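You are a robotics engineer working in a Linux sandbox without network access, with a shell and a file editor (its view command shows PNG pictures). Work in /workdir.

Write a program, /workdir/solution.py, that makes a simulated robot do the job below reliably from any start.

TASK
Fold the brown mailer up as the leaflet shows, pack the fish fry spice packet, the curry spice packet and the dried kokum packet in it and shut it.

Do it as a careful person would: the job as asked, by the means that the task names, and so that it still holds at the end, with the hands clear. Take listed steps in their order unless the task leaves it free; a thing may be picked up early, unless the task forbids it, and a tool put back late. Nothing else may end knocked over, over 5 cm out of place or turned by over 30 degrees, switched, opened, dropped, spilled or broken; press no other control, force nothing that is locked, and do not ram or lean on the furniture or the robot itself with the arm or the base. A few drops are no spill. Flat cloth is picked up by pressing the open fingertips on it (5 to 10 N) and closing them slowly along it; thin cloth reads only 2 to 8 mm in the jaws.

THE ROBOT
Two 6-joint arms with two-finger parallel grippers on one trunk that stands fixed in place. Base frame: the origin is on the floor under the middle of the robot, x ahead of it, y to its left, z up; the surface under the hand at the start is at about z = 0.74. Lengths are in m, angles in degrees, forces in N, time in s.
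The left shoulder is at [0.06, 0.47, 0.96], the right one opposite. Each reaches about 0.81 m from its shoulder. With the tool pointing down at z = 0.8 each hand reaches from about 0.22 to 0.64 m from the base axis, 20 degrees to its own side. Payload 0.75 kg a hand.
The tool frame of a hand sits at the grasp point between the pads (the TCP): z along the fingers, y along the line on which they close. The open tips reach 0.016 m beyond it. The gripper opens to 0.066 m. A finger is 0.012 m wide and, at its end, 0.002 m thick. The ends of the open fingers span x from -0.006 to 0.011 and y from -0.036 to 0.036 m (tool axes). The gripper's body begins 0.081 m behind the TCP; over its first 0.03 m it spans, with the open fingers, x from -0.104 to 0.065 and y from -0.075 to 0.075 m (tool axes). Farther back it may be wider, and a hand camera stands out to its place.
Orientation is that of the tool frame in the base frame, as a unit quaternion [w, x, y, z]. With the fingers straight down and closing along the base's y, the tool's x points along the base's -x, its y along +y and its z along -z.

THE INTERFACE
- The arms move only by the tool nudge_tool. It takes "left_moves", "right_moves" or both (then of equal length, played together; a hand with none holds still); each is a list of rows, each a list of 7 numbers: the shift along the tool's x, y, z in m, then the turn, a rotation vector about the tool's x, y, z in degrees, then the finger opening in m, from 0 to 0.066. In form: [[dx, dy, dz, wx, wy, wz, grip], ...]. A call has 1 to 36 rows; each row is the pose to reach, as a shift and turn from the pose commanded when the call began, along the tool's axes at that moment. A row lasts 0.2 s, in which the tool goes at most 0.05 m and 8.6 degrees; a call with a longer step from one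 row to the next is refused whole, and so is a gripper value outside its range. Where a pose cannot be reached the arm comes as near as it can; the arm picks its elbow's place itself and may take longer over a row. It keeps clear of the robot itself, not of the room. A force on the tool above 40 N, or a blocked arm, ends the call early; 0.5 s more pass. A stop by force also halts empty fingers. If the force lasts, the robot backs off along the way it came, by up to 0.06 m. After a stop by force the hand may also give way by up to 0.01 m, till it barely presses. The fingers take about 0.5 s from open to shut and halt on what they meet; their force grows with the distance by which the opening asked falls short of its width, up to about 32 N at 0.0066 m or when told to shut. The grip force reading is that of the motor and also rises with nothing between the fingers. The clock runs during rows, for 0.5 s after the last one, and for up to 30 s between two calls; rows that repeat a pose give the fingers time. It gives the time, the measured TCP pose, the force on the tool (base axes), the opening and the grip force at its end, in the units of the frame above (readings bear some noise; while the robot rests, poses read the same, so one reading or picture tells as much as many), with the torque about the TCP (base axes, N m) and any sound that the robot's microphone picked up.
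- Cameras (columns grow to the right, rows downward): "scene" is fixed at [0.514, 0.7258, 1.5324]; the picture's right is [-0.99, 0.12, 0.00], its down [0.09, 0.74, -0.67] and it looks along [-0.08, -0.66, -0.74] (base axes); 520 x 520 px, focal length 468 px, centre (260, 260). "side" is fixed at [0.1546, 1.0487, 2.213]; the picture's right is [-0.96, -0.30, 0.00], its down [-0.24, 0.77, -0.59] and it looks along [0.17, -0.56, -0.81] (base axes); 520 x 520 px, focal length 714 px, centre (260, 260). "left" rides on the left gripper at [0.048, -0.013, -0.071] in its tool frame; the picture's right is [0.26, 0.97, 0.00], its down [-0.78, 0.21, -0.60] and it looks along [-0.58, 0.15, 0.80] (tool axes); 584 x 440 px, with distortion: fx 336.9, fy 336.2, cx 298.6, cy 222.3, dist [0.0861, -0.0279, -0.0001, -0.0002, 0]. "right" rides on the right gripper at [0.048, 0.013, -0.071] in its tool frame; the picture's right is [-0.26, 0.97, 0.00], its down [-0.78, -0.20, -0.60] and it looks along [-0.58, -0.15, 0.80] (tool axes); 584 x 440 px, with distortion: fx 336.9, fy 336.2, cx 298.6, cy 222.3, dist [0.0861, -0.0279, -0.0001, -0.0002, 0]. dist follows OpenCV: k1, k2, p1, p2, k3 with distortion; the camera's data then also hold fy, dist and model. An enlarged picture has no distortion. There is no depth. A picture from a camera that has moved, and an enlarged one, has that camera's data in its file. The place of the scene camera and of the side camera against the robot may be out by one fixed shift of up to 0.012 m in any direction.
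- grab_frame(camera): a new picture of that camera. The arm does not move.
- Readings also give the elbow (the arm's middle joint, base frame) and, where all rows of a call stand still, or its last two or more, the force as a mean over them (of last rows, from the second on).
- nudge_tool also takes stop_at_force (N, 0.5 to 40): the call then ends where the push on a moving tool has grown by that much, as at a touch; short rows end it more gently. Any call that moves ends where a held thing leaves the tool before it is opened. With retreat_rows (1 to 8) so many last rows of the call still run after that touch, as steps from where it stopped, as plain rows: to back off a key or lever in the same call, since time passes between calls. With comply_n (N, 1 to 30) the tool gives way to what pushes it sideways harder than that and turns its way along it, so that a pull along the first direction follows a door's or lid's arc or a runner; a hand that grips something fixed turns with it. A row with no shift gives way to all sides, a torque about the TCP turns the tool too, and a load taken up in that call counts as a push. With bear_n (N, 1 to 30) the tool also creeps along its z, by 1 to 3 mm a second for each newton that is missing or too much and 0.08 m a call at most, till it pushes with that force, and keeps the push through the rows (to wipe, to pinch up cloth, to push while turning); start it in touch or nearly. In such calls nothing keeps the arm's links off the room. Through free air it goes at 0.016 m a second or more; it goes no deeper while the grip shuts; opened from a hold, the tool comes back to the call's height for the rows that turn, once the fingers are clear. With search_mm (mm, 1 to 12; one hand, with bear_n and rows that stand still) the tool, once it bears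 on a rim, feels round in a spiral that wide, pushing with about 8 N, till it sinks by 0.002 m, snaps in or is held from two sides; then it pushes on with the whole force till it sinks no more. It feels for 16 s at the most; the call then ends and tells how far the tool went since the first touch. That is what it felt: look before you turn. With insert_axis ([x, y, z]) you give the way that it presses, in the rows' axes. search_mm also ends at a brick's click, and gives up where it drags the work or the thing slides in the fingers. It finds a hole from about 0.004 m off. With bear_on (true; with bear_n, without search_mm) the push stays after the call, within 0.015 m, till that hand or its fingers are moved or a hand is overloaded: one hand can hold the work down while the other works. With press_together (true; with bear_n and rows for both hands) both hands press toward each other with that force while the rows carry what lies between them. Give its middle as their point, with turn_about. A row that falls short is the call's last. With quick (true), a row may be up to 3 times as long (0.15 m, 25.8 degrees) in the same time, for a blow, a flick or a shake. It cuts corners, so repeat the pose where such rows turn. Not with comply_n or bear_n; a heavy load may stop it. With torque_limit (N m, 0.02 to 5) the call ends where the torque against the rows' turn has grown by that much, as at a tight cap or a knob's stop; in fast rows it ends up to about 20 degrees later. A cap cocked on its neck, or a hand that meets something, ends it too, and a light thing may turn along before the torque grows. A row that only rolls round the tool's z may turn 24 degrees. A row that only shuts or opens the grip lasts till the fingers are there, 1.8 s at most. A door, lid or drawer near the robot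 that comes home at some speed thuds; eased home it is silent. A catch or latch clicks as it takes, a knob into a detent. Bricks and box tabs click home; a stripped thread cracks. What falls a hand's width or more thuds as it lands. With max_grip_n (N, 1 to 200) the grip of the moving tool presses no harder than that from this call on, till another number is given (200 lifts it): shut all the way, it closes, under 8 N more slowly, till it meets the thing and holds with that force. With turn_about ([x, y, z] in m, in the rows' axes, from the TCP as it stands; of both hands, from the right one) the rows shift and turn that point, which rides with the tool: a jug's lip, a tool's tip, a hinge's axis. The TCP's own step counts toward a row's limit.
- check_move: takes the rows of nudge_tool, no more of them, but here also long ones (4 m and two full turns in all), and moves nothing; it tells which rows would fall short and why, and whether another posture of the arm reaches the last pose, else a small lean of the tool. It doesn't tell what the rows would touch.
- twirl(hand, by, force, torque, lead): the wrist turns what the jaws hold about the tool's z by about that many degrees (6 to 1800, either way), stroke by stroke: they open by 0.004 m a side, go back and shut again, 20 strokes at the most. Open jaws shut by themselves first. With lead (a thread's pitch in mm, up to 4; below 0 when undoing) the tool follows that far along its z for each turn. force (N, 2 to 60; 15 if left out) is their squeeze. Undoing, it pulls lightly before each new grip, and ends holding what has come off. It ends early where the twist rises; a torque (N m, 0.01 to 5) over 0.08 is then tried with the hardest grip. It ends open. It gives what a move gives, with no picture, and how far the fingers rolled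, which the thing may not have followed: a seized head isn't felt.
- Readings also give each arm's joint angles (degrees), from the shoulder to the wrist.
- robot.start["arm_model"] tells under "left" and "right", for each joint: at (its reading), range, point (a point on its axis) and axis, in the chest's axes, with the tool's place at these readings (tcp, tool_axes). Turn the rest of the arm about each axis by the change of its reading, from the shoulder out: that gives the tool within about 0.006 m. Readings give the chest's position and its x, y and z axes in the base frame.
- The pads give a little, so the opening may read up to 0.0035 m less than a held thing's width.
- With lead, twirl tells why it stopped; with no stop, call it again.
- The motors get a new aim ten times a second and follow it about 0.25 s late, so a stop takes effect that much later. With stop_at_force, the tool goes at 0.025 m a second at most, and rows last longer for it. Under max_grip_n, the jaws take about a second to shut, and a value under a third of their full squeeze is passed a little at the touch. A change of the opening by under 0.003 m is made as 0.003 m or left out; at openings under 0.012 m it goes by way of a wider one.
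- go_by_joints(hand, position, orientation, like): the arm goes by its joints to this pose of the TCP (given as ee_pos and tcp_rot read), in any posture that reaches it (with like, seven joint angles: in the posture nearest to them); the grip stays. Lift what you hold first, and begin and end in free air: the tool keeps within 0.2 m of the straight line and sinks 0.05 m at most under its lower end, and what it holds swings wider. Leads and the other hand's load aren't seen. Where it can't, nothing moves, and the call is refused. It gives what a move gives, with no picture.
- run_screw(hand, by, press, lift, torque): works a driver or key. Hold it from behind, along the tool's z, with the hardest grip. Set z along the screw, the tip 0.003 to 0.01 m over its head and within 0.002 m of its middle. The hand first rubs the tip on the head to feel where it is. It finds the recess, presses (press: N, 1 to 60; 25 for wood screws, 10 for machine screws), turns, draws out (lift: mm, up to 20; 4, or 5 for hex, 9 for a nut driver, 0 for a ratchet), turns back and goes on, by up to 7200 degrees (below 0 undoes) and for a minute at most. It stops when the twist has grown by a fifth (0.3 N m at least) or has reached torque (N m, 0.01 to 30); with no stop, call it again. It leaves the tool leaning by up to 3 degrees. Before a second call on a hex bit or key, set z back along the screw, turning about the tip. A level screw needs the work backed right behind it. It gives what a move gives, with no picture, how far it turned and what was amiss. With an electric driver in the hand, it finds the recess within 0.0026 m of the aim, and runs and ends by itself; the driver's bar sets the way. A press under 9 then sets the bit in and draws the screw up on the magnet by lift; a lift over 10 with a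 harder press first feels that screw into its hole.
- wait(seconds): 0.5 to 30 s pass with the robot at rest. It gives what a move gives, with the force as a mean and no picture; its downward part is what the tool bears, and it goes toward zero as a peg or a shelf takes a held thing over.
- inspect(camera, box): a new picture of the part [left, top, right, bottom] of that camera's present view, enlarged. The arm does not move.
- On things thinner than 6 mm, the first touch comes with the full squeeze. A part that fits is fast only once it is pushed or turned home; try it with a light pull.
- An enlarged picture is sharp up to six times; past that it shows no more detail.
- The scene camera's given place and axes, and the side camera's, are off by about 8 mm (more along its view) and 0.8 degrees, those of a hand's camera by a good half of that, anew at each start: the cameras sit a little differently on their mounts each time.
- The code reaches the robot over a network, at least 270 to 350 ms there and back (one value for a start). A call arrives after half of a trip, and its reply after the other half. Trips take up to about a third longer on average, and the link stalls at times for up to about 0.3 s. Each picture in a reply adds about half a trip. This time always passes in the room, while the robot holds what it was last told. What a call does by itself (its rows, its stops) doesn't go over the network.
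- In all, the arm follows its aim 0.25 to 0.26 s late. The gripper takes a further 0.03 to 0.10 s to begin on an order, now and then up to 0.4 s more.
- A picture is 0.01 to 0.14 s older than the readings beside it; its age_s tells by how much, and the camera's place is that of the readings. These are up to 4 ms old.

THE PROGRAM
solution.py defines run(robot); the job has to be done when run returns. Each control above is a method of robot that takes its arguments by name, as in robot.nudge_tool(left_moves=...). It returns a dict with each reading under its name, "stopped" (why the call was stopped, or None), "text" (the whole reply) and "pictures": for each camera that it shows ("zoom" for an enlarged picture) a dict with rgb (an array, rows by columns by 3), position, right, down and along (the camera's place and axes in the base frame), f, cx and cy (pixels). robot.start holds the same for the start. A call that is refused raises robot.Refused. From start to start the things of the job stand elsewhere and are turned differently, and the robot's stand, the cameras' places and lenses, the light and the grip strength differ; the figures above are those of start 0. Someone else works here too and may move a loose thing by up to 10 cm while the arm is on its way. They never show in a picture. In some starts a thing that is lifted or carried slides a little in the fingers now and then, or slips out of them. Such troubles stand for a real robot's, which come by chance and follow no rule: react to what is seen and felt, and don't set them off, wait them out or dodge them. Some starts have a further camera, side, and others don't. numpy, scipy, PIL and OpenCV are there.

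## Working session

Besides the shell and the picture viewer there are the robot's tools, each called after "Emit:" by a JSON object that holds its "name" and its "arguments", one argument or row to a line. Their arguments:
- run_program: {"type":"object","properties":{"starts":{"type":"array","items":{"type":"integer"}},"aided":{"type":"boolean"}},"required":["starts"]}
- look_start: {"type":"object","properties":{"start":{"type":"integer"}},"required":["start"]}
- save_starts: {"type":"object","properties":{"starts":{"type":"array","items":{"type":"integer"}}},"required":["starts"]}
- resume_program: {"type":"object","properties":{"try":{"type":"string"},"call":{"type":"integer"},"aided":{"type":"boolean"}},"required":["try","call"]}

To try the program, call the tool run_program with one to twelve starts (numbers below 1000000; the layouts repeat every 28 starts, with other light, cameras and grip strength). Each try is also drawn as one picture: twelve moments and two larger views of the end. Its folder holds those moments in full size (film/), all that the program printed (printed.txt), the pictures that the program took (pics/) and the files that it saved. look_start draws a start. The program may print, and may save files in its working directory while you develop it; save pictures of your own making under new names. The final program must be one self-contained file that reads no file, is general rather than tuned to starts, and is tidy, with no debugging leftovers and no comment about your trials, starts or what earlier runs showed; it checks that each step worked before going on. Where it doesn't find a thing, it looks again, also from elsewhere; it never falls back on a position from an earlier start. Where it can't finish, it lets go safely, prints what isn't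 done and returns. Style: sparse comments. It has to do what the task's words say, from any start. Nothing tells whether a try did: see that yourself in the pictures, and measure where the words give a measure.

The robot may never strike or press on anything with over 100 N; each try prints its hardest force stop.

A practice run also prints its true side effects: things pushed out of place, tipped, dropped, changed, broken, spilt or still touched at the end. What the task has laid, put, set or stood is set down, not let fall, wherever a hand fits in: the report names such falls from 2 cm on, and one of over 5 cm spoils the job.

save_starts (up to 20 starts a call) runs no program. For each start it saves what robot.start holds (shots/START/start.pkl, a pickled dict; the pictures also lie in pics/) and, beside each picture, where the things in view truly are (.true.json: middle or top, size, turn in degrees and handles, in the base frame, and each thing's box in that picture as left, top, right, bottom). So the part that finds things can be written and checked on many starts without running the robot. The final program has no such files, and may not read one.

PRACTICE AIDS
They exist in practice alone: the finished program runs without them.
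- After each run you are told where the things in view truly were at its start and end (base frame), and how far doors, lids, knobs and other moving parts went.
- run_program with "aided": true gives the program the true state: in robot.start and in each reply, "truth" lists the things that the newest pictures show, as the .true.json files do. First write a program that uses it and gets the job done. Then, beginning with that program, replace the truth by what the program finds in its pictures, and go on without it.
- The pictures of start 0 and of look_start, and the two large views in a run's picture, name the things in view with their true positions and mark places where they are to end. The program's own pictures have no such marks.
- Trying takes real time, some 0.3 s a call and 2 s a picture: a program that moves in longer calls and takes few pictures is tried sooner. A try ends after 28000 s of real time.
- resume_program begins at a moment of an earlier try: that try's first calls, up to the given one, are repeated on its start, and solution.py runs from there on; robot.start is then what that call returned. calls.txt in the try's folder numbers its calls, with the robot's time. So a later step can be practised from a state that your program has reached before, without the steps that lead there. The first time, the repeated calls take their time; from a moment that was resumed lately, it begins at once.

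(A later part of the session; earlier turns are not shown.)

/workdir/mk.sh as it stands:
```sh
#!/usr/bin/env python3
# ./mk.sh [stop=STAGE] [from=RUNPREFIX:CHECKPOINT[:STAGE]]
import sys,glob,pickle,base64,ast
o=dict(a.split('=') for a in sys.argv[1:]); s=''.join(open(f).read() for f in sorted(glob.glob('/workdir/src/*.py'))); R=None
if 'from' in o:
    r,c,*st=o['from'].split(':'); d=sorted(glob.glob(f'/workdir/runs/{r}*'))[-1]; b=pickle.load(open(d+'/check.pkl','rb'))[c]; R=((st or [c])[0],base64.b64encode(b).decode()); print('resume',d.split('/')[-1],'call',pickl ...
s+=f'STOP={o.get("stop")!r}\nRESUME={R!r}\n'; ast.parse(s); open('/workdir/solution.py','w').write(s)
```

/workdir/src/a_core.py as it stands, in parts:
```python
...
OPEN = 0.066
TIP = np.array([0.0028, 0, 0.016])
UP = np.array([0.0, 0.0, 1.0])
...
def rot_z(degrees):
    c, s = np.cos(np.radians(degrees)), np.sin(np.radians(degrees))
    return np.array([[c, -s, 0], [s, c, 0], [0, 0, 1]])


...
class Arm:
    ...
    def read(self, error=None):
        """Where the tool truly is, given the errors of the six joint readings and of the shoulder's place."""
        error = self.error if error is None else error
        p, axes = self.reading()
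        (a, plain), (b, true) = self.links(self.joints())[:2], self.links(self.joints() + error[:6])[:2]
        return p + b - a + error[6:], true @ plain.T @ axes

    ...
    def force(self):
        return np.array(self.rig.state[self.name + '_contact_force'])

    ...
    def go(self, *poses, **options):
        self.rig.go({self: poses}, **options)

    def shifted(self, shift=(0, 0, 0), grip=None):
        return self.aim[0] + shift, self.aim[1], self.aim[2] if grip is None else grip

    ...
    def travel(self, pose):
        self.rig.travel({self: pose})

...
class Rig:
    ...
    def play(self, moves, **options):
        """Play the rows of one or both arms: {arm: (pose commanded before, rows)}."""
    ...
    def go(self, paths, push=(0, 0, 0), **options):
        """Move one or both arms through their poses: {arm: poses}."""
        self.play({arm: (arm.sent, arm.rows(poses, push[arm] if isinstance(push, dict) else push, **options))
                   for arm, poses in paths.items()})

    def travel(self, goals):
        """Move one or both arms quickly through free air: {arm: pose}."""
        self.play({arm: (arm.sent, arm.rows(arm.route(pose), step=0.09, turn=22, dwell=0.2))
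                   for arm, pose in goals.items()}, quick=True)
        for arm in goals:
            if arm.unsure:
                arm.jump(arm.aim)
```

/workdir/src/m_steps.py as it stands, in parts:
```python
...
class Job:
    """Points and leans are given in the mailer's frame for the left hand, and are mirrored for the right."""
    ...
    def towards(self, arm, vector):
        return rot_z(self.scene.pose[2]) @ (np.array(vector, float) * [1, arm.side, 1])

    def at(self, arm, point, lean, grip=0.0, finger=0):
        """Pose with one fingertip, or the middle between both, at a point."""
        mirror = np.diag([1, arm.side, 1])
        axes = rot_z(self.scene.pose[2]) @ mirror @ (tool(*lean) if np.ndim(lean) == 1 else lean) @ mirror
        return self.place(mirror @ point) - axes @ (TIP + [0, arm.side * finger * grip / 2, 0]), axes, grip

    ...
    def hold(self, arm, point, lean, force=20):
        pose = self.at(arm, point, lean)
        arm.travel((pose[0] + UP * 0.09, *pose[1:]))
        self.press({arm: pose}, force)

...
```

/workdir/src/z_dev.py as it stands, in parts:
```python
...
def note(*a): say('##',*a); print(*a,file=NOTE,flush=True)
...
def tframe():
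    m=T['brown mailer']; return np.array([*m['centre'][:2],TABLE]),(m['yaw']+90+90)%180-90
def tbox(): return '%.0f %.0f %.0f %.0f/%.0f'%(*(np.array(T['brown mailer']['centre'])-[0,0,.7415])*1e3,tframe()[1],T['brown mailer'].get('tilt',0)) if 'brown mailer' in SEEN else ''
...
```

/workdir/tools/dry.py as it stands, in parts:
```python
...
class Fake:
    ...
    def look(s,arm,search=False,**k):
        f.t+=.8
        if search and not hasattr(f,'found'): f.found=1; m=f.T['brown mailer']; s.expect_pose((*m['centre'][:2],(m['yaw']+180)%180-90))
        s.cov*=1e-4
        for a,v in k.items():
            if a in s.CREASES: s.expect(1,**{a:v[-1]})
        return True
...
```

View /workdir/start0/pics/000_scene.png

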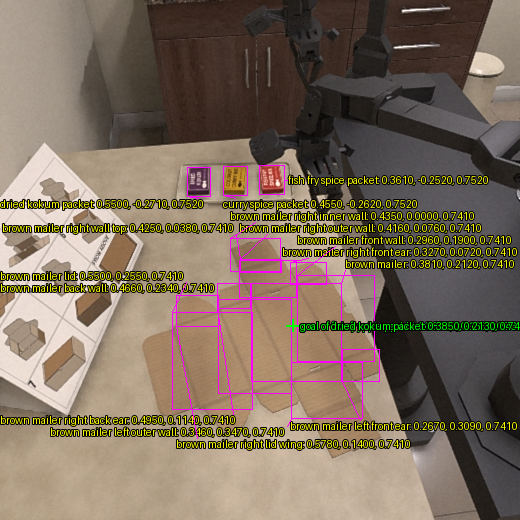

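```bash
cd /workdir && ./nt 024; ./nt 023_start23; ./nt 023_start4; ls runs/023_start23 runs/023_start23/film; cat tools/b.py | head -70
```

```text
== 024_start23
68 122s >> exp
73 look l 95 3 -0 .7 back=77(75) lid=-34(-32) lbe=-24 lwing=7? rbe=-20(-19)? rwing=-10(-11)
front 10 7 3 8 0 short 1 [20.3 .2 2.8] [-2. . 2.] -> [16.3 -1.2 14.5] .2 | 363 252 -1 -5/0 [17.2 -1.9 2.7].2 [16.7 -1.9 8.8].2 [16.3 -1.2 14.5].2
front 10 7 3 8 0 short 0 [20.1 1.1 2.6] [-2. 1. 2.] -> [16.3 .2 13.7] .2 | 363 252 -1 -5/0
front 10 10 3 8 0 short 0 [20.1 1. 2.3] [-2. 1. .] -> [21.3 -.2 13.8] .2 | 363 252 -1 -5/0
front 7 7 3 8 0 short 2 [16.5 1.1 2.3] [-2. 2. 1.] -> [18.2 .4 15.1] .2 | 363 252 -1 -5/0
front 10 7 3 0 0 short 0 [23.4 1.3 3.6] [-. 2. 1.] -> [17.8 -.5 13.2] .2 | 363 252 -1 -5/0
front 10 7 1.5 8 0 short 0 [19.7 2. 2.8] [-2. 1. 1.] -> [15.6 2.5 13.4] .2 | 363 252 -1 -5/0
lin 10 7 3 8 0 short 0 [5. -1. -.] [3. 12. 3.] -> [6.8 1. 17.8] 7.0 | 363 251 -1 -5/0 [4.9 -1. .5].0 [4.9 1.7 8.5].6 [6.8 1. 17.8]7.0
lin 10 7 3 8 0 short 0 [5.3 -1.1 -.2] [2. 12. 8.] -> [7. -.7 16.6] 6.8 | 363 251 -1 -5/0
lin 8 5 3 8 0 short 1 [6. -.6 .1] [2. 11. 7.] -> [7.5 -.2 17.8] 4.6 | 363 251 -1 -5/0
lin 7 7 1.5 8 0 short 0 [5.4 -1. .4] [3. 9. 4.] -> [7.6 -1.2 17.5] 7.2 | 363 251 -1 -5/0
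141 225s >> end
== 023_start23
0 0s >> find
fingers 48
3 look l 188 2 -8 -3.0
5 look l 94 -3 -0 .4
7 look l 89 -2 -0 .4
fingers 49
10 look r 163 1 -1 .9
12 look r 180 1 0 .6
12 18s >> square_up
19 look l 102 2 0 .2
19 32s >> lift_wing
23 look l 105 3 1 .2
28 pried | 333 252 0 0/0 lwing=53
35 look l 39/43 2 -0 -.2 lwing=23(23)
35 55s >> raise_back
38 pinched | 332 251 -1 0/0 lwing=44
39 farthest | 329 252 -1 1/0 back=90 lwing=11
45 look l 48/106/108 4 0 1.0 back=41(40) lwing=11?
45 75s >> move_out
52 look l 96 3 0 .1 back=38 lwing=17
52 89s >> set_back
56 look l 106 3 0 .0 back=37(38) lwing=17
59 pinched | 367 255 -1 -6/0 back=38 lwing=22
61 farthest | 365 256 -1 -5/0 back=151 lbe=-42 lid=-61 lwing=-11 rbe=-38 rwing=-23
67 look l 50/128/130 3 0 .4 back=81(80) lid=-32(-32) lbe=-24 lwing=7(-3)? rbe=-20(-19) rwing=-10(-11)
68 122s >> raise_front
73 look l 97 3 -0 .7 back=77(75) lid=-34(-32) lbe=-24 lwing=7? rbe=-20(-19)? rwing=-10(-11)
78 pried | 369 251 -1 -7/0 back=75 lbe=-21 rbe=-19 rwing=-14
81 look l 89/83 3 1 .4 back=77(75) lid=-34(-30) lbe=-24 lwing=7? rbe=-20(-19)? rwing=-12(-14)
85 front held | 369 251 -1 -7/0 back=75 lbe=-21 lid=-30 rbe=-19 rwing=-13
91 look l 124/109/101 2 1 .1 front=12 back=74(74) lid=-30(-30) lbe=-26 lwing=-4 rbe=-20(-19) rwing=-9(-9)
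91 171s >> hold_front
97 look l 102 1 1 .2 front=85(0) back=75(74) lid=-31 lbe=-24 lwing=-3(-2)? rbe=-21(-19) rwing=-9
97 182s >> left_ears
99 ear round | 376 248 -1 -9/0 back=74 lbe=-20 lwing=-2
100 ear pinched | 376 248 -1 -9/0 back=74 lbe=-20 lwing=-2
101 ear free | 384 250 -1 -12/0 lbe=-20 lwing=-2 rbe=-19
103 look l 9/9/1/12 -14 1 7.2 front=85(0)? back=75(73)? lid=-31? lbe=100? lwing=-3? rbe=-21(-19)? rwing=-9?
105 ear round | 384 250 -1 -12/0 back=73 lbe=-20 rbe=-19
106 ear pinched | 384 250 -1 -12/0 back=73 lbe=-20 rbe=-19
107 ear free | 384 250 -1 -12/0 back=73 lbe=-20 rbe=-19
109 look l 8/15/15/6 -14 1 7.2 front=85(0)? back=75(73)? lid=-31? lfe=100(0)? lbe=100? lwing=-3? rbe=-21(-19)? rwing=-9?
110 208s >> left_side
112 look l 8 -14 1 7.2 front=85(0)? back=75(73)? lid=-31(-30)? lfe=100? lbe=100? lwing=-3? rbe=-21(-19)? rwing=-9(-9)?
117 pried | 384 250 -1 -12/0 back=73 lbe=-20 rbe=-19
120 look l 59/65 4 0 .2 front=83(0)? back=74(73) lid=-30(-30) lfe=100(0)? lbe=98? ltop=-6? lin=9(0)? lwing=-4 rbe=-20(-19) rwing=-9(-9)
123 roll | 384 250 -1 -12/0 back=73 lbe=-20 rbe=-19
124 roll | 384 250 -1 -12/0 back=73 lbe=-20 rbe=-19
125 roll | 384 250 -1 -12/0 back=73 lbe=-20 rbe=-19
126 roll | 384 250 -1 -12/0 lbe=-20 lwing=-2 rbe=-19
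127 roll | 384 250 -1 -12/0 lbe=-20 lwing=-2 rbe=-19
128 roll | 384 250 -1 -12/0 back=73 lbe=-20 lwing=-2 rbe=-19
129 roll | 384 250 -1 -12/0 back=73 lbe=-20 lwing=-2 rbe=-19
130 roll | 384 250 -1 -12/0 back=73 lbe=-20 lwing=-2 rbe=-19
131 roll | 384 250 -1 -12/0 back=73 lbe=-20 lwing=-2 rbe=-19
132 roll | 384 250 -1 -12/0 back=73 lbe=-20 lwing=-2
133 roll | 384 250 -1 -12/0 back=73 lbe=-20 lwing=-2
135 clicked | 384 250 -1 -12/0 back=73 lbe=-20 lwing=-2
136 246s >> end
== 023_start4
0 0s >> find
fingers 46
3 look l 133 9 14 2.2
5 look l 127 10 9 1.0
7 look l 110 10 9 .8
fingers 41
10 look r 160 5 1 -.5
12 look r 146 5 1 -.7
12 16s >> square_up
20 look l 118 5 1 -.3
20 31s >> lift_wing
24 look l 130 5 1 -.3
30 pried | 288 247 0 1/0 lwing=8
37 look l 48/48 4 2 -1.0 lwing=8(8)
37 55s >> raise_back
40 pinched | 286 243 -1 1/0 lwing=7
41 farthest | 286 242 -1 1/0 
47 look l 56/48/3 14 2 -1.7 back=-7(0) lid=9(-0)
47 75s >> move_out
54 look l 107 5 2 -.5 back=-3 lid=4 lwing=4
62 look l 145 7 1 -1.0 lid=3 lwing=5
62 104s >> set_back
66 look l 154 7 1 -.9 lid=3 lwing=5
69 pinched | 367 248 -1 -5/0 lwing=7
71 farthest | 367 248 -1 -5/0 
77 look l 61/51/48 7 1 -.7 back=42(-0)? lid=-25? lbe=-11? rbe=-11(0)? rwing=-5?
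78 138s >> raise_front
83 look l 93 7 -1 -.6 back=48(0) lid=-25(0) lbe=-8? rbe=-24(0) rwing=-5(0)?
88 pried | 373 246 -1 -9/0 
91 look l 82/53 7 -2 -.5 back=52(0) lid=-16(-0) lbe=-13? rbe=-30(0) rwing=-4(0)?
95 front held | 373 246 -1 -9/0 
101 look l 73/65/57 7 1 -.6 front=11 back=48(0) lid=-19? tuck=-3? lbe=-12? rbe=-30(0)? rwing=-4(0)?
101 187s >> hold_front
107 look l 47 7 1 -.5 front=94(0) back=49(0)? lid=-19? tuck=-3? lbe=-9? rbe=-30(0)? rwing=-4?
107 198s >> left_ears
109 ear round | 372 245 0 -9/0 lwing=7
110 ear pinched | 372 245 0 -9/0 lwing=7
111 ear free | 372 245 0 -9/0 lwing=7
113 look l 60/57/56/57 5 1 -.7 front=95(0) back=52(0)? lid=-20? tuck=-4? lfe=-5(0) lbe=-5? rbe=-28(0) rwing=-3?
115 ear round | 372 245 0 -9/0 
116 ear pinched | 372 245 0 -9/0 
117 ear free | 372 245 0 -9/0 
119 look l 64/51/54/55 5 1 -.8 front=90(0) back=54(0)? lid=-20? tuck=-4? lfe=-10(0)? lbe=-5 rfe=4(0) rbe=-29(0) rwing=-3?
120 223s >> left_side
122 look l 62 5 -0 -.7 front=89(0) back=50(0)? lid=-29? tuck=-3? lfe=-11(0)? lbe=-5? rfe=4(0) rbe=-29(0)? rwing=-3?
127 pried | 373 222 0 -7/0 
130 look l 31/29 5 11 -1.4 front=89(0)? back=45(-0) lid=-34? tuck=6 lfe=-11(0)? lbe=-4? ltop=-4(-0)? rfe=4(0)? rbe=-28(0)? rwing=-3?
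133 roll | 373 222 0 -7/0 
134 roll | 373 222 0 -7/0 
135 roll | 373 222 0 -7/0 
136 roll | 373 222 0 -7/0 
137 roll | 373 222 0 -7/0 
138 roll | 373 222 0 -7/0 
139 roll | 373 222 0 -7/0 
140 roll | 373 222 0 -7/0 
141 roll | 373 222 0 -7/0 
142 roll | 373 222 0 -7/0 
143 roll | 373 222 0 -7/0 
145 clicked | 373 222 0 -7/0 
146 262s >> end
runs/023_start23:
before.pkl
calls.txt
check.pkl
film
film.png
log.pkl
log.txt
notes.txt
pics
printed.txt
shots.pkl
solution.py

runs/023_start23/film:
00_0s.png
01_18s.png
02_35s.png
03_47s.png
04_66s.png
05_85s.png
06_108s.png
07_128s.png
08_158s.png
09_180s.png
10_213s.png
11_246s.png
import numpy as np, cv2, pickle, time
from scipy.spatial.transform import Rotation as Rot
np.set_printoptions(precision=4,suppress=True,linewidth=200)
def quatR(q): return Rot.from_quat([q[1],q[2],q[3],q[0]]).as_matrix()
def rv(R): return Rot.from_matrix(R).as_rotvec()
def Rv(v): return Rot.from_rotvec(v).as_matrix()
def Rz(a): return Rv([0,0,np.radians(a)])
def Ry(a): return Rv([0,np.radians(a),0])
def Rx(a): return Rv([np.radians(a),0,0])
DOWN=np.diag([-1.,1,-1])
class Rig:
    def __init__(s,robot):
        s.robot=robot; s.r=robot.start; s.log=[]
        s.cmd={h:s.pose(h) for h in('left','right')}
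        s.grip={h:min(.066,s.r[h+'_width']) for h in('left','right')}
    def pose(s,h): return np.array(s.r[h+'_ee_pos']),quatR(s.r[h+'_tcp_rot'])
    def rec(s,tag,r):
        if 'left_ee_pos' in r: s.r=r
        d={k:v for k,v in r.items() if k!='pictures'}; d['tag']=tag; d['cmd']=dict(s.cmd); d['pics']=list(r.get('pictures',{}))
        s.log.append(d); pickle.dump(s.log,open('log.pkl','wb'))
        return r
    def move(s,h,p,R=None,grip=None,step=.03,ang=7,hold=0,**kw):
        p0,R0=s.cmd[h]; R=R0 if R is None else R; p=np.array(p,float)
        if grip is not None: s.grip[h]=grip
        w=rv(R0.T@R); n=int(max(1,np.ceil(np.linalg.norm(p-p0)/step),np.ceil(np.degrees(np.linalg.norm(w))/ang)))
        rows=[[*(R0.T@(p-p0)*i/n),*np.degrees(w*i/n),s.grip[h]] for i in range(1,n+1)]
        rows+=[rows[-1]]*hold
        rows=[[float(x) for x in r] for r in rows]
        r=s.robot.nudge_tool(**{h+'_moves':rows},**kw); s.cmd[h]=(p,R); s.rec('move',r)
        q,Q=s.pose(h)
        print(len(s.log),h,'t',r['clock'],'cmd',p,'err',(q-p)*1000,np.degrees(rv(Q@R.T)).round(1),'F',r[h+'_contact_force'],'w',r[h+'_width'],r['stopped'],list(r.get('pictures',{})))
        return r
def tool(az,tilt=0,roll=0): return Rz(az)@Ry(-tilt)@DOWN@Rz(roll)
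def snap(g,cam,box=None):
    r=g.robot.grab_frame(camera=cam) if box is None else g.robot.inspect(camera=cam,box=box)
    p=list(r['pictures'].values())[0]
    g.shots=getattr(g,'shots',[])+[dict(cam=cam,box=box,pic=p,r={k:v for k,v in g.r.items() if k!='pictures'},cmd=dict(g.cmd),truth=r.get('truth'))]
    return p
def dump(g): pickle.dump(getattr(g,'shots',[]),open('shots.pkl','wb'))
SIDE={'left':1,'right':-1}
L1,A1,L2,L3=0.30594,np.radians(11.31),0.3,0.1996
def shoulder(h): return np.array([.06,.47*SIDE[h],.96])
def fk(h,q):
    s=SIDE[h]
    B=Rz(-s*q[0]); U=B@Ry(q[1]); e=shoulder(h)+U@np.array([.06,0,.3])
    F=U@Ry(q[2]); w=e+F@np.array([0,0,L2])
    T=F@Rz(-s*q[3])@Ry(q[4])@Rz(-s*q[5])
    return w+T[:,2]*L3,T,e,w
def ik(h,p,R,flip=False):
    s=SIDE[h]; d=p-R[:,2]*L3-shoulder(h); az=np.degrees(np.arctan2(d[1],d[0])); D=np.linalg.norm(d)
    if D>L1+L2-1e-4: return None
    up=np.arctan2(np.hypot(d[0],d[1]),d[2])
    q2=np.degrees(up-np.arccos((L1*L1+D*D-L2*L2)/(2*L1*D))-A1)
    f=np.degrees(up+np.arccos((L2*L2+D*D-L1*L1)/(2*L2*D)))
    a,b,c=Rot.from_matrix((Rz(az)@Ry(f)).T@R).as_euler('ZYZ',degrees=True)
    if flip: a,b,c=(a%360)-180,-b,(c%360)-180
    q=np.array([-s*az,q2,f-q2,-s*a,b,-s*c])
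    return q if np.all(q>[-172,-100,5,-172,-102,-172]) and np.all(q<[172,68,175,172,123,172]) else None
def joints(r,h): return np.array(r[h+'_joint angles'])[[0,1,3,4,5,6]]
def jac(h,q):
    p,R=fk(h,q)[:2]; J=np.zeros((6,6))
    for i in range(6):
        a,B=fk(h,q+np.eye(6)[i]*.01)[:2]; J[:,i]=np.r_[a-p,rv(B@R.T)]/np.radians(.01)
    return J
```

```bash
cd /workdir && cat > src/x_exp.py <<'EOF'


def pry3(self, arm, name, edge, heading, length, angles, roll=-90, first=8, force=6, down=2.5, tilt=8, land=5):
    lean, finger = (heading, tilt, roll), -np.sign(roll)
    way = self.towards(arm, rot_z(heading)[:, 0])
    p, axes, _ = self.at(arm, (*edge, 0), lean, OPEN, finger)
    reach = TIP + [0, arm.side * finger * OPEN / 2, 0]
    goal = p + axes @ reach
    tip = lambda: arm.read()[0] + arm.read()[1] @ reach - goal
    pose = lambda back, up: (p - way * back + UP * up, axes, OPEN)
    if np.linalg.norm(arm.aim[0] - p) > .08: arm.travel(pose(.02, .07))
    arm.go(pose(.02, .02))
    arm.go(pose(.013, .007), step=.008)
    arm.go(pose(.008, 0), push=-UP * land, step=.003)
    L = []; rec = lambda: L.append('%.1f/%.1f' % (tip() @ way * 1e3, tip()[2] * 1e3))
    rec()
    floor = tip()[2]
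    for i in range(8):
        before = tip() @ way
        arm.go(arm.shifted(way * 0.004 - UP * max(0, tip()[2] - floor - 0.0003)), push=(way - UP) * down)
        floor = min(floor, tip()[2]); rec()
        if tip() @ way - before < 0.001 and tip() @ way > -0.004: break
    p = p + way * (tip() @ way) + UP * floor
    arm.go((p, axes, OPEN), push=way * first - UP * 2, step=.003, dwell=.2); rec()
    F = arm.force().round()
    start, rows = arm.sent, []
    for a in np.radians(angles):
        rows += arm.rows([(p + length * (way * (1 - np.cos(a)) + UP * np.sin(a)), axes, OPEN)], push=force * (way * np.cos(a) - UP * np.sin(a)))
    self.rig.play({arm: (start, rows)}); rec()
    note(name, first, force, down, land, *L, F, T[name]['now'], '|', tbox())
    arm.go(arm.shifted(-way * 0.004), arm.shifted(-way * 0.02 + UP * 0.005))
    self.scene.x[30:33] = self.gauge + [*tframe()[0][:2], tframe()[1]]


def exp(self):
    arm = self.left
    self.hold(self.right, (0.025, 0.088, 0.003), (-88, 45, 0), 25)
    self.look(arm, (-0.06, 0.03, 0), -60, 40, 0.26)
    self.gauge = self.scene.pose - [*tframe()[0][:2], tframe()[1]]
    for k in (dict(), dict(down=1.5), dict(down=4), dict(land=3), dict(first=6, force=5)):
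        pry3(self, arm, 'front', (-0.125, -0.035), 0, 0.0735, (0, 3, 7), roll=-90, **k)
    pry3(self, arm, 'front', (-0.125, 0.04), 0, 0.0735, (0, 3, 7), roll=-90)
    arm.go(arm.shifted(UP * .1))
    for k in (dict(), dict(down=4)):
        pry3(self, arm, 'lin', (-0.026, 0.2555), -90, 0.0757, (0, 6, 14), **k)


Job.STAGES += (exp,)
EOF
./mk.sh from=023_start23:raise_front:exp
```

```text
resume 023_start23 call 68
```

Emit:
{"name": "resume_program", "arguments": {
  "try": "023_start23",
  "call": 68,
  "aided": true
}}

```text
start 23: the program ran to its end; ended at 261 s after 111 calls; force stops 0; side effects: spice mailer is still touched; picture: runs/025_start23/film.png
truly, at the start (base frame, m): brown mailer middle [0.397, 0.313, 0.741], turned -111.0 degrees; fish fry spice packet middle [0.327, -0.259, 0.752], turned 6.0 degrees; brown mailer inside top [0.4, 0.312, 0.743], turned -111.0 degrees; curry spice packet middle [0.322, -0.164, 0.752], turned -1.0 degrees; dried kokum packet middle [0.317, -0.069, 0.752], turned 5.0 degrees; narrow parcel tray middle [0.322, -0.164, 0.745], turned 3.0 degrees; brown mailer right front ear middle [0.272, 0.23, 0.741], turned to -0.0 degrees (shut 90.0, open 0.0); brown mailer right outer wall middle [0.347, 0.183, 0.741], turned to -0.0 degrees (shut 90.0, open 0.0); brown mailer right inner wall middle [0.319, 0.109, 0.741], turned to 0.0 degrees (shut 90.0, open 0.0); brown mailer front wall middle [0.315, 0.345, 0.741], turned to -0.0 degrees (shut 90.0, open 0.0); brown mailer right wall top middle [0.332, 0.145, 0.741], turned to 0.0 degrees (shut 90.0, open 0.0); brown mailer right back ear middle [0.434, 0.168, 0.741], turned to 0.0 degrees (shut 90.0, open 0.0); brown mailer back wall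 middle [0.479, 0.282, 0.741], turned to -0.0 degrees (shut 90.0, open 0.0); brown mailer left front ear middle [0.359, 0.459, 0.741], turned to -0.0 degrees (shut 90.0, open 0.0); brown mailer right lid wing middle [0.516, 0.141, 0.741], turned to 0.0 degrees (shut 90.0, open 0.0); brown mailer left outer wall middle [0.446, 0.444, 0.741], turned to -0.0 degrees (shut 90.0, open 0.0)
truly, at the end (base frame, m): brown mailer middle [0.362, 0.251, 0.741], turned -95.0 degrees; fish fry spice packet middle [0.327, -0.259, 0.752], turned 6.0 degrees; brown mailer inside top [0.366, 0.251, 0.743], turned -95.0 degrees; curry spice packet middle [0.322, -0.164, 0.752], turned -1.0 degrees; dried kokum packet middle [0.317, -0.069, 0.752], turned 5.0 degrees; brown mailer right back ear middle [0.419, 0.124, 0.773], turned to -19.1 degrees (shut 90.0, open 0.0); brown mailer right outer wall middle [0.35, 0.111, 0.742], turned to 0.2 degrees (shut 90.0, open 0.0); brown mailer left inner wall middle [0.381, 0.469, 0.742], turned to 0.6 degrees (shut 90.0, open 0.0); brown mailer left wall top middle [0.378, 0.43, 0.742], turned to 0.4 degrees (shut 90.0, open 0.0); brown mailer right wall top middle [0.347, 0.072, 0.742], turned to -0.2 degrees (shut 90.0, open 0.0); brown mailer back wall middle [0.423, 0.246, 0.777], turned to 75.0 degrees (shut 90.0, open 0.0); brown mailer left outer wall middle [0.374, 0.39, 0.742], turned to -0.0 degrees (shut 90.0, open 0.0); brown mailer right front ear middle [0.266, 0.136, 0.742], turned to 0.1 degrees (shut 90.0, open 0.0); brown mailer right lid wing middle [0.461, 0.124, 0.842], turned to -10.6 degrees (shut 90.0, open 0.0); brown mailer right inner wall middle [0.344, 0.033, 0.742], turned to 0.1 degrees (shut 90.0, open 0.0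); brown mailer left front ear middle [0.287, 0.381, 0.742], turned to 0.2 degrees (shut 90.0, open 0.0)
truly, parts that move: brown mailer right front ear turns from 90 (shut) to 0 (open) degrees: -0 at the start, -0 to 0.1 on the way, 0.1 at the end; brown mailer right outer wall turns from 90 (shut) to 0 (open) degrees: -0 at the start, -0 to 0.2 on the way, 0.2 at the end; brown mailer right inner wall turns from 90 (shut) to 0 (open) degrees: 0 at the start, 0 to 0.1 on the way, 0.1 at the end; brown mailer front wall turns from 90 (shut) to 0 (open) degrees: -0 at the start, -0 to 0.2 on the way, 0.1 at the end; brown mailer right wall top turns from 90 (shut) to 0 (open) degrees: 0 at the start, -0.2 to 0 on the way, -0.2 at the end; brown mailer right back ear turns from 90 (shut) to 0 (open) degrees: 0 at the start, -19.2 to 0 on the way, -19.1 at the end; brown mailer back wall turns from 90 (shut) to 0 (open) degrees: -0 at the start, -0 to 80.2 on the way, 75 at the end; brown mailer left front ear turns from 90 (shut) to 0 (open) degrees: -0 at the start, -0 to 0.2 on the way, 0.2 at the end
```

```bash
cd /workdir && ./nt
```

```text
== 025_start23
68 122s >> exp
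73 look l 93 3 -0 .6 back=77(75) lid=-34(-32) lbe=-24 lwing=7? rbe=-20(-19)? rwing=-9(-11)
front 8 6 2.5 5 -11.2/12.5 -2.2/13.2 2.2/13.4 4.3/12.4 9.4/13.4 13.2/11.9 17.8/12.1 22.6/12.4 26.2/12.5 37.2/27.3 35.5/35.9 [-2. . -2.] .2 | 363 252 -1 -5/0
front 8 6 1.5 5 -10.3/12.8 -2.4/14.2 .8/13.2 5.3/13.3 8.3/12.1 12.4/12.8 16.0/12.3 20.0/12.1 24.0/12.7 34.9/27.9 33.0/35.7 [1. -1. -2.] .2 | 363 252 -1 -5/0
front 8 6 4 5 -10.8/12.3 -1.4/12.8 3.0/13.5 7.4/12.4 10.9/13.2 15.1/12.6 19.4/12.2 23.1/12.9 27.4/12.4 40.3/29.6 36.8/37.2 [1. -1. -2.] .2 | 363 252 -1 -5/0
front 8 6 2.5 3 -9.6/13.1 -2.5/14.5 1.6/13.4 5.3/13.3 9.8/13.2 13.9/12.8 17.1/12.6 21.3/12.3 25.5/13.1 36.6/28.2 35.0/38.7 [-. -. -3.] .2 | 363 252 -1 -5/0
front 6 5 2.5 5 -10.2/12.6 -1.8/13.8 2.0/14.1 6.3/11.9 10.0/11.2 14.3/12.2 17.7/10.8 22.1/10.5 26.5/10.8 35.0/25.8 35.0/36.4 [-. -1. -3.] .2 | 363 252 -1 -5/0
front 8 6 2.5 5 -11.6/12.5 -3.7/14.0 .4/12.9 3.8/11.4 7.9/11.4 12.6/11.9 16.6/11.6 20.5/11.7 25.7/11.7 35.7/27.2 33.9/36.0 [1. -1. -3.] .1 | 363 252 -1 -5/0
lin 8 6 2.5 5 -8.2/-.5 -1.0/-.1 .8/-.0 1.1/.0 1.7/-.2 2.8/16.5 [3. 10. 3.] 4.0 | 362 251 -1 -5/0
lin 8 6 4 5 -8.0/-.3 -5.1/-.2 .8/-.1 1.1/-.1 1.4/.5 2.7/17.6 [-2. 10. -1.] 5.9 | 362 251 -1 -5/0
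179 261s >> end
```

```bash
cd /workdir && ./lg | head -24; ./lg 1 024 | head -18
```

```text
## 68 122s >> exp
69 125s r [385 151 848] [3 -2 2] F [2 5 -2] w0.0 | 363 252 -1 -5/0 back=80 lid=-32 lwing=-3 rbe=-19 rwing=-11
70 127s r [386 152 771] [3 -1 4] F [-2 -4 2] w0.0 | 363 252 -1 -5/0 back=76 lid=-32 rbe=-19 rwing=-11
71 128s r [384 150 762] [1 -3 3] F [4 7 24] w0.0 | 363 252 -1 -5/0 back=75 lid=-32 rbe=-19 rwing=-11
72 130s l [246 377 880] [-2 4 1] F [3 0 0] w65.9 | 363 252 -1 -5/0 back=75 lid=-32 rbe=-19 rwing=-11
## 73 look l 93 3 -0 .6 back=77(75) lid=-34(-32) lbe=-24 lwing=7? rbe=-20(-19)? rwing=-9(-11)
74 134s l [250 229 831] [1 0 1] F [-1 3 2] w65.9 | 363 252 -1 -5/0 back=75 lid=-32 rbe=-19 rwing=-11
75 135s l [249 230 789] [-1 1 9] F [0 0 2] w65.9 | 363 252 -1 -5/0 back=75 lid=-32 rbe=-19 rwing=-11
76 136s l [257 228 776] [0 0 8] F [-2 2 2] w65.9 | 363 252 -1 -5/0 back=75 lid=-32 rbe=-19 rwing=-11
77 138s l [258 229 773] [-3 1 13] F [-1 2 2] w65.9 | 363 252 -1 -5/0 back=75 lid=-32 rbe=-19 rwing=-11
78 139s l [267 227 774] [2 0 14] F [-1 2 2] w65.9 | 363 252 -1 -5/0 back=75 lid=-32 rbe=-19 rwing=-11
79 140s l [271 226 774] [2 -1 14] F [-2 3 1] w65.9 | 363 252 -1 -5/0 back=75 lid=-32 rbe=-19 rwing=-11
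80 141s l [274 226 773] [0 0 13] F [-2 1 1] w65.9 | 363 252 -1 -5/0 back=75 lid=-32 rbe=-19 rwing=-11
81 142s l [279 226 774] [1 0 14] F [-2 2 1] w65.9 | 363 252 -1 -5/0 back=75 lid=-32 rbe=-19 rwing=-11
82 143s l [283 228 772] [1 2 14] F [-2 1 1] w65.9 | 363 252 -1 -5/0 back=75 lid=-32 rbe=-19 rwing=-11
83 144s l [287 227 773] [2 1 14] F [-3 2 1] w65.9 | 363 252 -1 -5/0 back=75 lid=-32 rbe=-19 rwing=-11
84 145s l [292 226 773] [2 0 14] F [-2 1 0] w65.9 | 363 252 -1 -5/0 back=75 lid=-32 rbe=-19 rwing=-11
85 146s l [296 225 773] [2 0 15] F [-2 2 0] w65.9 | 363 252 -1 -5/0 back=75 lid=-32 rbe=-19 rwing=-11
86 148s l [306 226 788] [11 1 16] F [-2 0 -2] w65.9 | 363 252 -1 -5/0 back=75 lid=-32 rbe=-19 rwing=-11
87 150s l [305 225 797] [8 0 16] F [1 0 -3] w65.9 | 363 252 -1 -5/0 back=75 lid=-32 rbe=-19 rwing=-11
## front 8 6 2.5 5 -11.2/12.5 -2.2/13.2 2.2/13.4 4.3/12.4 9.4/13.4 13.2/11.9 17.8/12.1 22.6/12.4 26.2/12.5 37.2/27.3 35.5/35.9 [-2. . -2.] .2 | 363 252 -1 -5/0
88 151s l [274 226 799] [-2 -1 13] F [2 -2 -1] w65.9 | 363 252 -1 -5/0 back=75 lid=-32 rbe=-19 rwing=-11
89 152s l [248 227 793] [-2 -2 13] F [1 -2 -2] w65.9 | 363 252 -1 -5/0 back=75 lid=-32 rbe=-19 rwing=-11
90 153s l [256 226 782] [0 -2 14] F [-2 1 2] w65.9 | 363 252 -1 -5/0 back=75 lid=-32 rbe=-19 rwing=-11
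## 68 122s >> exp
69 125s r [385 151 848] [3 -2 2] F [2 5 -2] w0.0 | 363 252 -1 -5/0 back=80 lid=-32 lwing=-3 rbe=-19 rwing=-11
70 127s r [386 152 771] [3 -1 4] F [-2 -4 2] w0.0 | 363 252 -1 -5/0 back=76 lid=-32 rbe=-19 rwing=-11
71 128s r [384 150 762] [1 -3 3] F [3 4 22] w0.0 | 363 252 -1 -5/0 back=75 lid=-32 rbe=-19 rwing=-11
72 130s l [246 377 880] [-2 4 1] F [3 0 0] w65.9 | 363 252 -1 -5/0 back=75 lid=-32 rbe=-19 rwing=-11
## 73 look l 95 3 -0 .7 back=77(75) lid=-34(-32) lbe=-24 lwing=7? rbe=-20(-19)? rwing=-10(-11)
74 134s l [251 228 831] [2 0 1] F [-1 3 2] w65.9 | 363 252 -1 -5/0 back=75 lid=-32 rbe=-19 rwing=-11
75 135s l [249 230 790] [-1 1 9] F [1 0 1] w65.9 | 363 252 -1 -5/0 back=75 lid=-32 rbe=-19 rwing=-11
76 137s l [260 228 775] [1 1 9] F [-1 2 1] w65.9 | 363 252 -1 -5/0 back=75 lid=-32 rbe=-19 rwing=-11
77 138s l [264 229 768] [-1 2 8] F [-2 1 2] w65.9 | 363 252 -1 -5/0 back=75 lid=-32 rbe=-19 rwing=-11
78 140s l [284 228 771] [14 2 11] F [-2 0 2] w65.9 | 363 252 -1 -5/0 back=75 lid=-32 rbe=-19 rwing=-11
79 141s l [281 226 771] [11 0 11] F [1 0 -1] w65.9 | 363 252 -1 -5/0 back=75 lid=-32 rbe=-19 rwing=-11
80 142s l [280 226 777] [10 0 12] F [1 -1 -2] w65.9 | 363 252 -1 -5/0 back=75 lid=-32 rbe=-19 rwing=-11
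81 143s l [280 227 783] [9 0 11] F [0 -1 -2] w65.9 | 363 252 -1 -5/0 back=75 lid=-32 rbe=-19 rwing=-11
## front 10 7 3 8 0 short 1 [20.3 .2 2.8] [-2. . 2.] -> [16.3 -1.2 14.5] .2 | 363 252 -1 -5/0 [17.2 -1.9 2.7].2 [16.7 -1.9 8.8].2 [16.3 -1.2 14.5].2
82 144s l [251 228 786] [0 0 9] F [2 -2 -2] w65.9 | 363 252 -1 -5/0 back=75 lid=-32 rbe=-19 rwing=-11
83 145s l [250 229 788] [0 0 8] F [1 -2 -3] w65.9 | 363 252 -1 -5/0 back=75 lid=-32 rbe=-19 rwing=-11
84 146s l [260 228 775] [0 0 9] F [-2 1 1] w65.9 | 363 252 -1 -5/0 back=75 lid=-32 rbe=-19 rwing=-11
```

View /workdir/runs/025_start23/film.png

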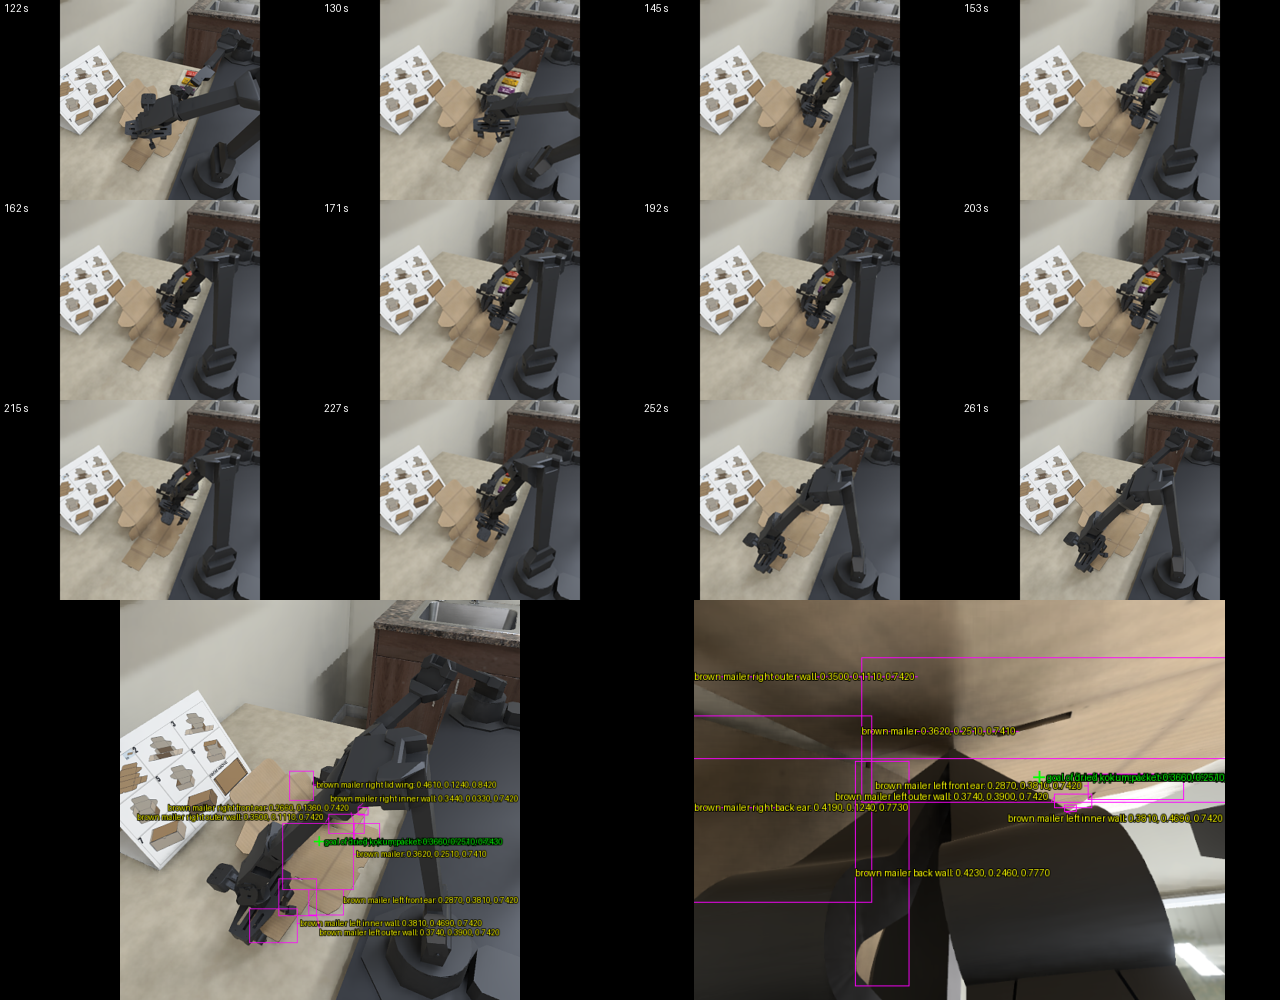

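```bash
cd /workdir && python3 - <<'EOF'
import pickle,numpy as np
L=pickle.load(open('runs/025_start23/log.pkl','rb'))
for i in (73,74,75,76):
    d=L[i]; print(i+1,{k:v for k,v in d.items() if k not in('truth','call') and not k.startswith(('right','chest'))})
EOF
sed -n 74,78p runs/025_start23/calls.txt | cut -c1-300; ./lg 1 023_start23 | grep -n -A7 "^## 73"
```

```text
74 {'stopped': None, 'clock': 133.9, 'left_ee_pos': [0.2482, 0.2258, 0.8312], 'left_tcp_rot': [0.046, -0.656, 0.751, -0.057], 'left_contact_force': [-1.1, 2.6, 2.4], 'left_wrist_torque': [0.08, 0.07, 0.0], 'left_width': 0.0659, 'left_grasp_force': 0.1, 'left_joint angles': [56.3, 5.4, 0.0, 132.9, -10.2, 36.2, 146.5], 'left_elbow': [0.109, 0.397, 1.2529], "left joints allow a turn about the tool's z of": [320.0, -30.0]}
75 {'stopped': None, 'clock': 135.1, 'left_ee_pos': [0.2468, 0.2265, 0.789], 'left_tcp_rot': [0.044, -0.657, 0.75, -0.058], 'left_contact_force': [0.3, 0.4, 2.0], 'left_wrist_torque': [0.08, 0.02, 0.08], 'left_width': 0.0659, 'left_grasp_force': 0.2, 'left_joint angles': [56.3, 12.7, 0.0, 134.8, -13.0, 27.1, 150.0], 'left_elbow': [0.129, 0.3669, 1.24], 'left hand out of reach, approached as far as the arm can': "row 2 (row 2: the arm would meet the robot's body; short by 0.008 m and 0.0 degrees)", "left joints allow a turn about the tool's z of": [0.0, -10.0]}
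76 {'stopped': None, 'clock': 136.3, 'left_ee_pos': [0.2549, 0.2253, 0.7758], 'left_tcp_rot': [0.044, -0.657, 0.75, -0.058], 'left_contact_force': [-2.0, 2.4, 2.3], 'left_wrist_torque': [0.05, 0.05, 0.01], 'left_width': 0.0659, 'left_grasp_force': 0.2, 'left_joint angles': [55.1, 15.9, 0.0, 133.7, -13.7, 24.9, 149.6], 'left_elbow': [0.1402, 0.3557, 1.232], "left joints allow a turn about the tool's z of": [320.0, -20.0]}
77 {'stopped': None, 'clock': 137.8, 'left_ee_pos': [0.2563, 0.2255, 0.7731], 'left_tcp_rot': [0.046, -0.656, 0.751, -0.059], 'left_contact_force': [-1.2, 1.6, 2.3], 'left_wrist_torque': [0.1, 0.02, 0.0], 'left_width': 0.0659, 'left_grasp_force': 0.2, 'left_joint angles': [54.9, 16.5, 0.0, 133.7, -14.3, 24.3, 149.9], 'left_elbow': [0.1423, 0.354, 1.231], 'left hand out of reach, approached as far as the arm can': "row 3 (row 3: the arm would meet the robot's body; short by 0.006 m and 0.0 degrees)", "left joints allow a turn about the tool's z of": [0.0, 0.0]}
74 133.9 s nudge_tool
75 135.1 s nudge_tool
76 136.3 s nudge_tool
77 137.8 s nudge_tool
78 139.0 s nudge_tool
102:## 73 look l 97 3 -0 .7 back=77(75) lid=-34(-32) lbe=-24 lwing=7? rbe=-20(-19)? rwing=-10(-11)
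103-74 134s l [271 312 831] [1 0 1] F [-2 2 1] w65.9 | 363 252 -1 -5/0 back=75 lid=-32 rbe=-19 rwing=-11
104-75 135s l [269 313 770] [-1 1 2] F [0 0 2] w65.9 | 363 252 -1 -5/0 back=75 lid=-32 rbe=-19 rwing=-11
105-76 136s l [266 315 761] [-4 3 0] F [-2 0 8] w65.9 | 363 252 -1 -5/0 back=75 lid=-32 rbe=-19 rwing=-11
106-77 138s l [281 313 762] [5 2 2] F [-9 6 1] w65.9 | 368 251 -1 -7/0 back=75 lid=-31 rbe=-19 rwing=-12
107-78 141s l [322 312 826] [1 2 -1] F [-1 1 0] w65.9 | 369 251 -1 -7/0 back=75 lbe=-21 rbe=-19 rwing=-14
108-## 78 pried | 369 251 -1 -7/0 back=75 lbe=-21 rbe=-19 rwing=-14
109-79 142s l [292 312 845] [1 0 -2] F [2 -2 -1] w65.9 | 369 251 -1 -7/0 back=75 lid=-30 rbe=-19 rwing=-14
```

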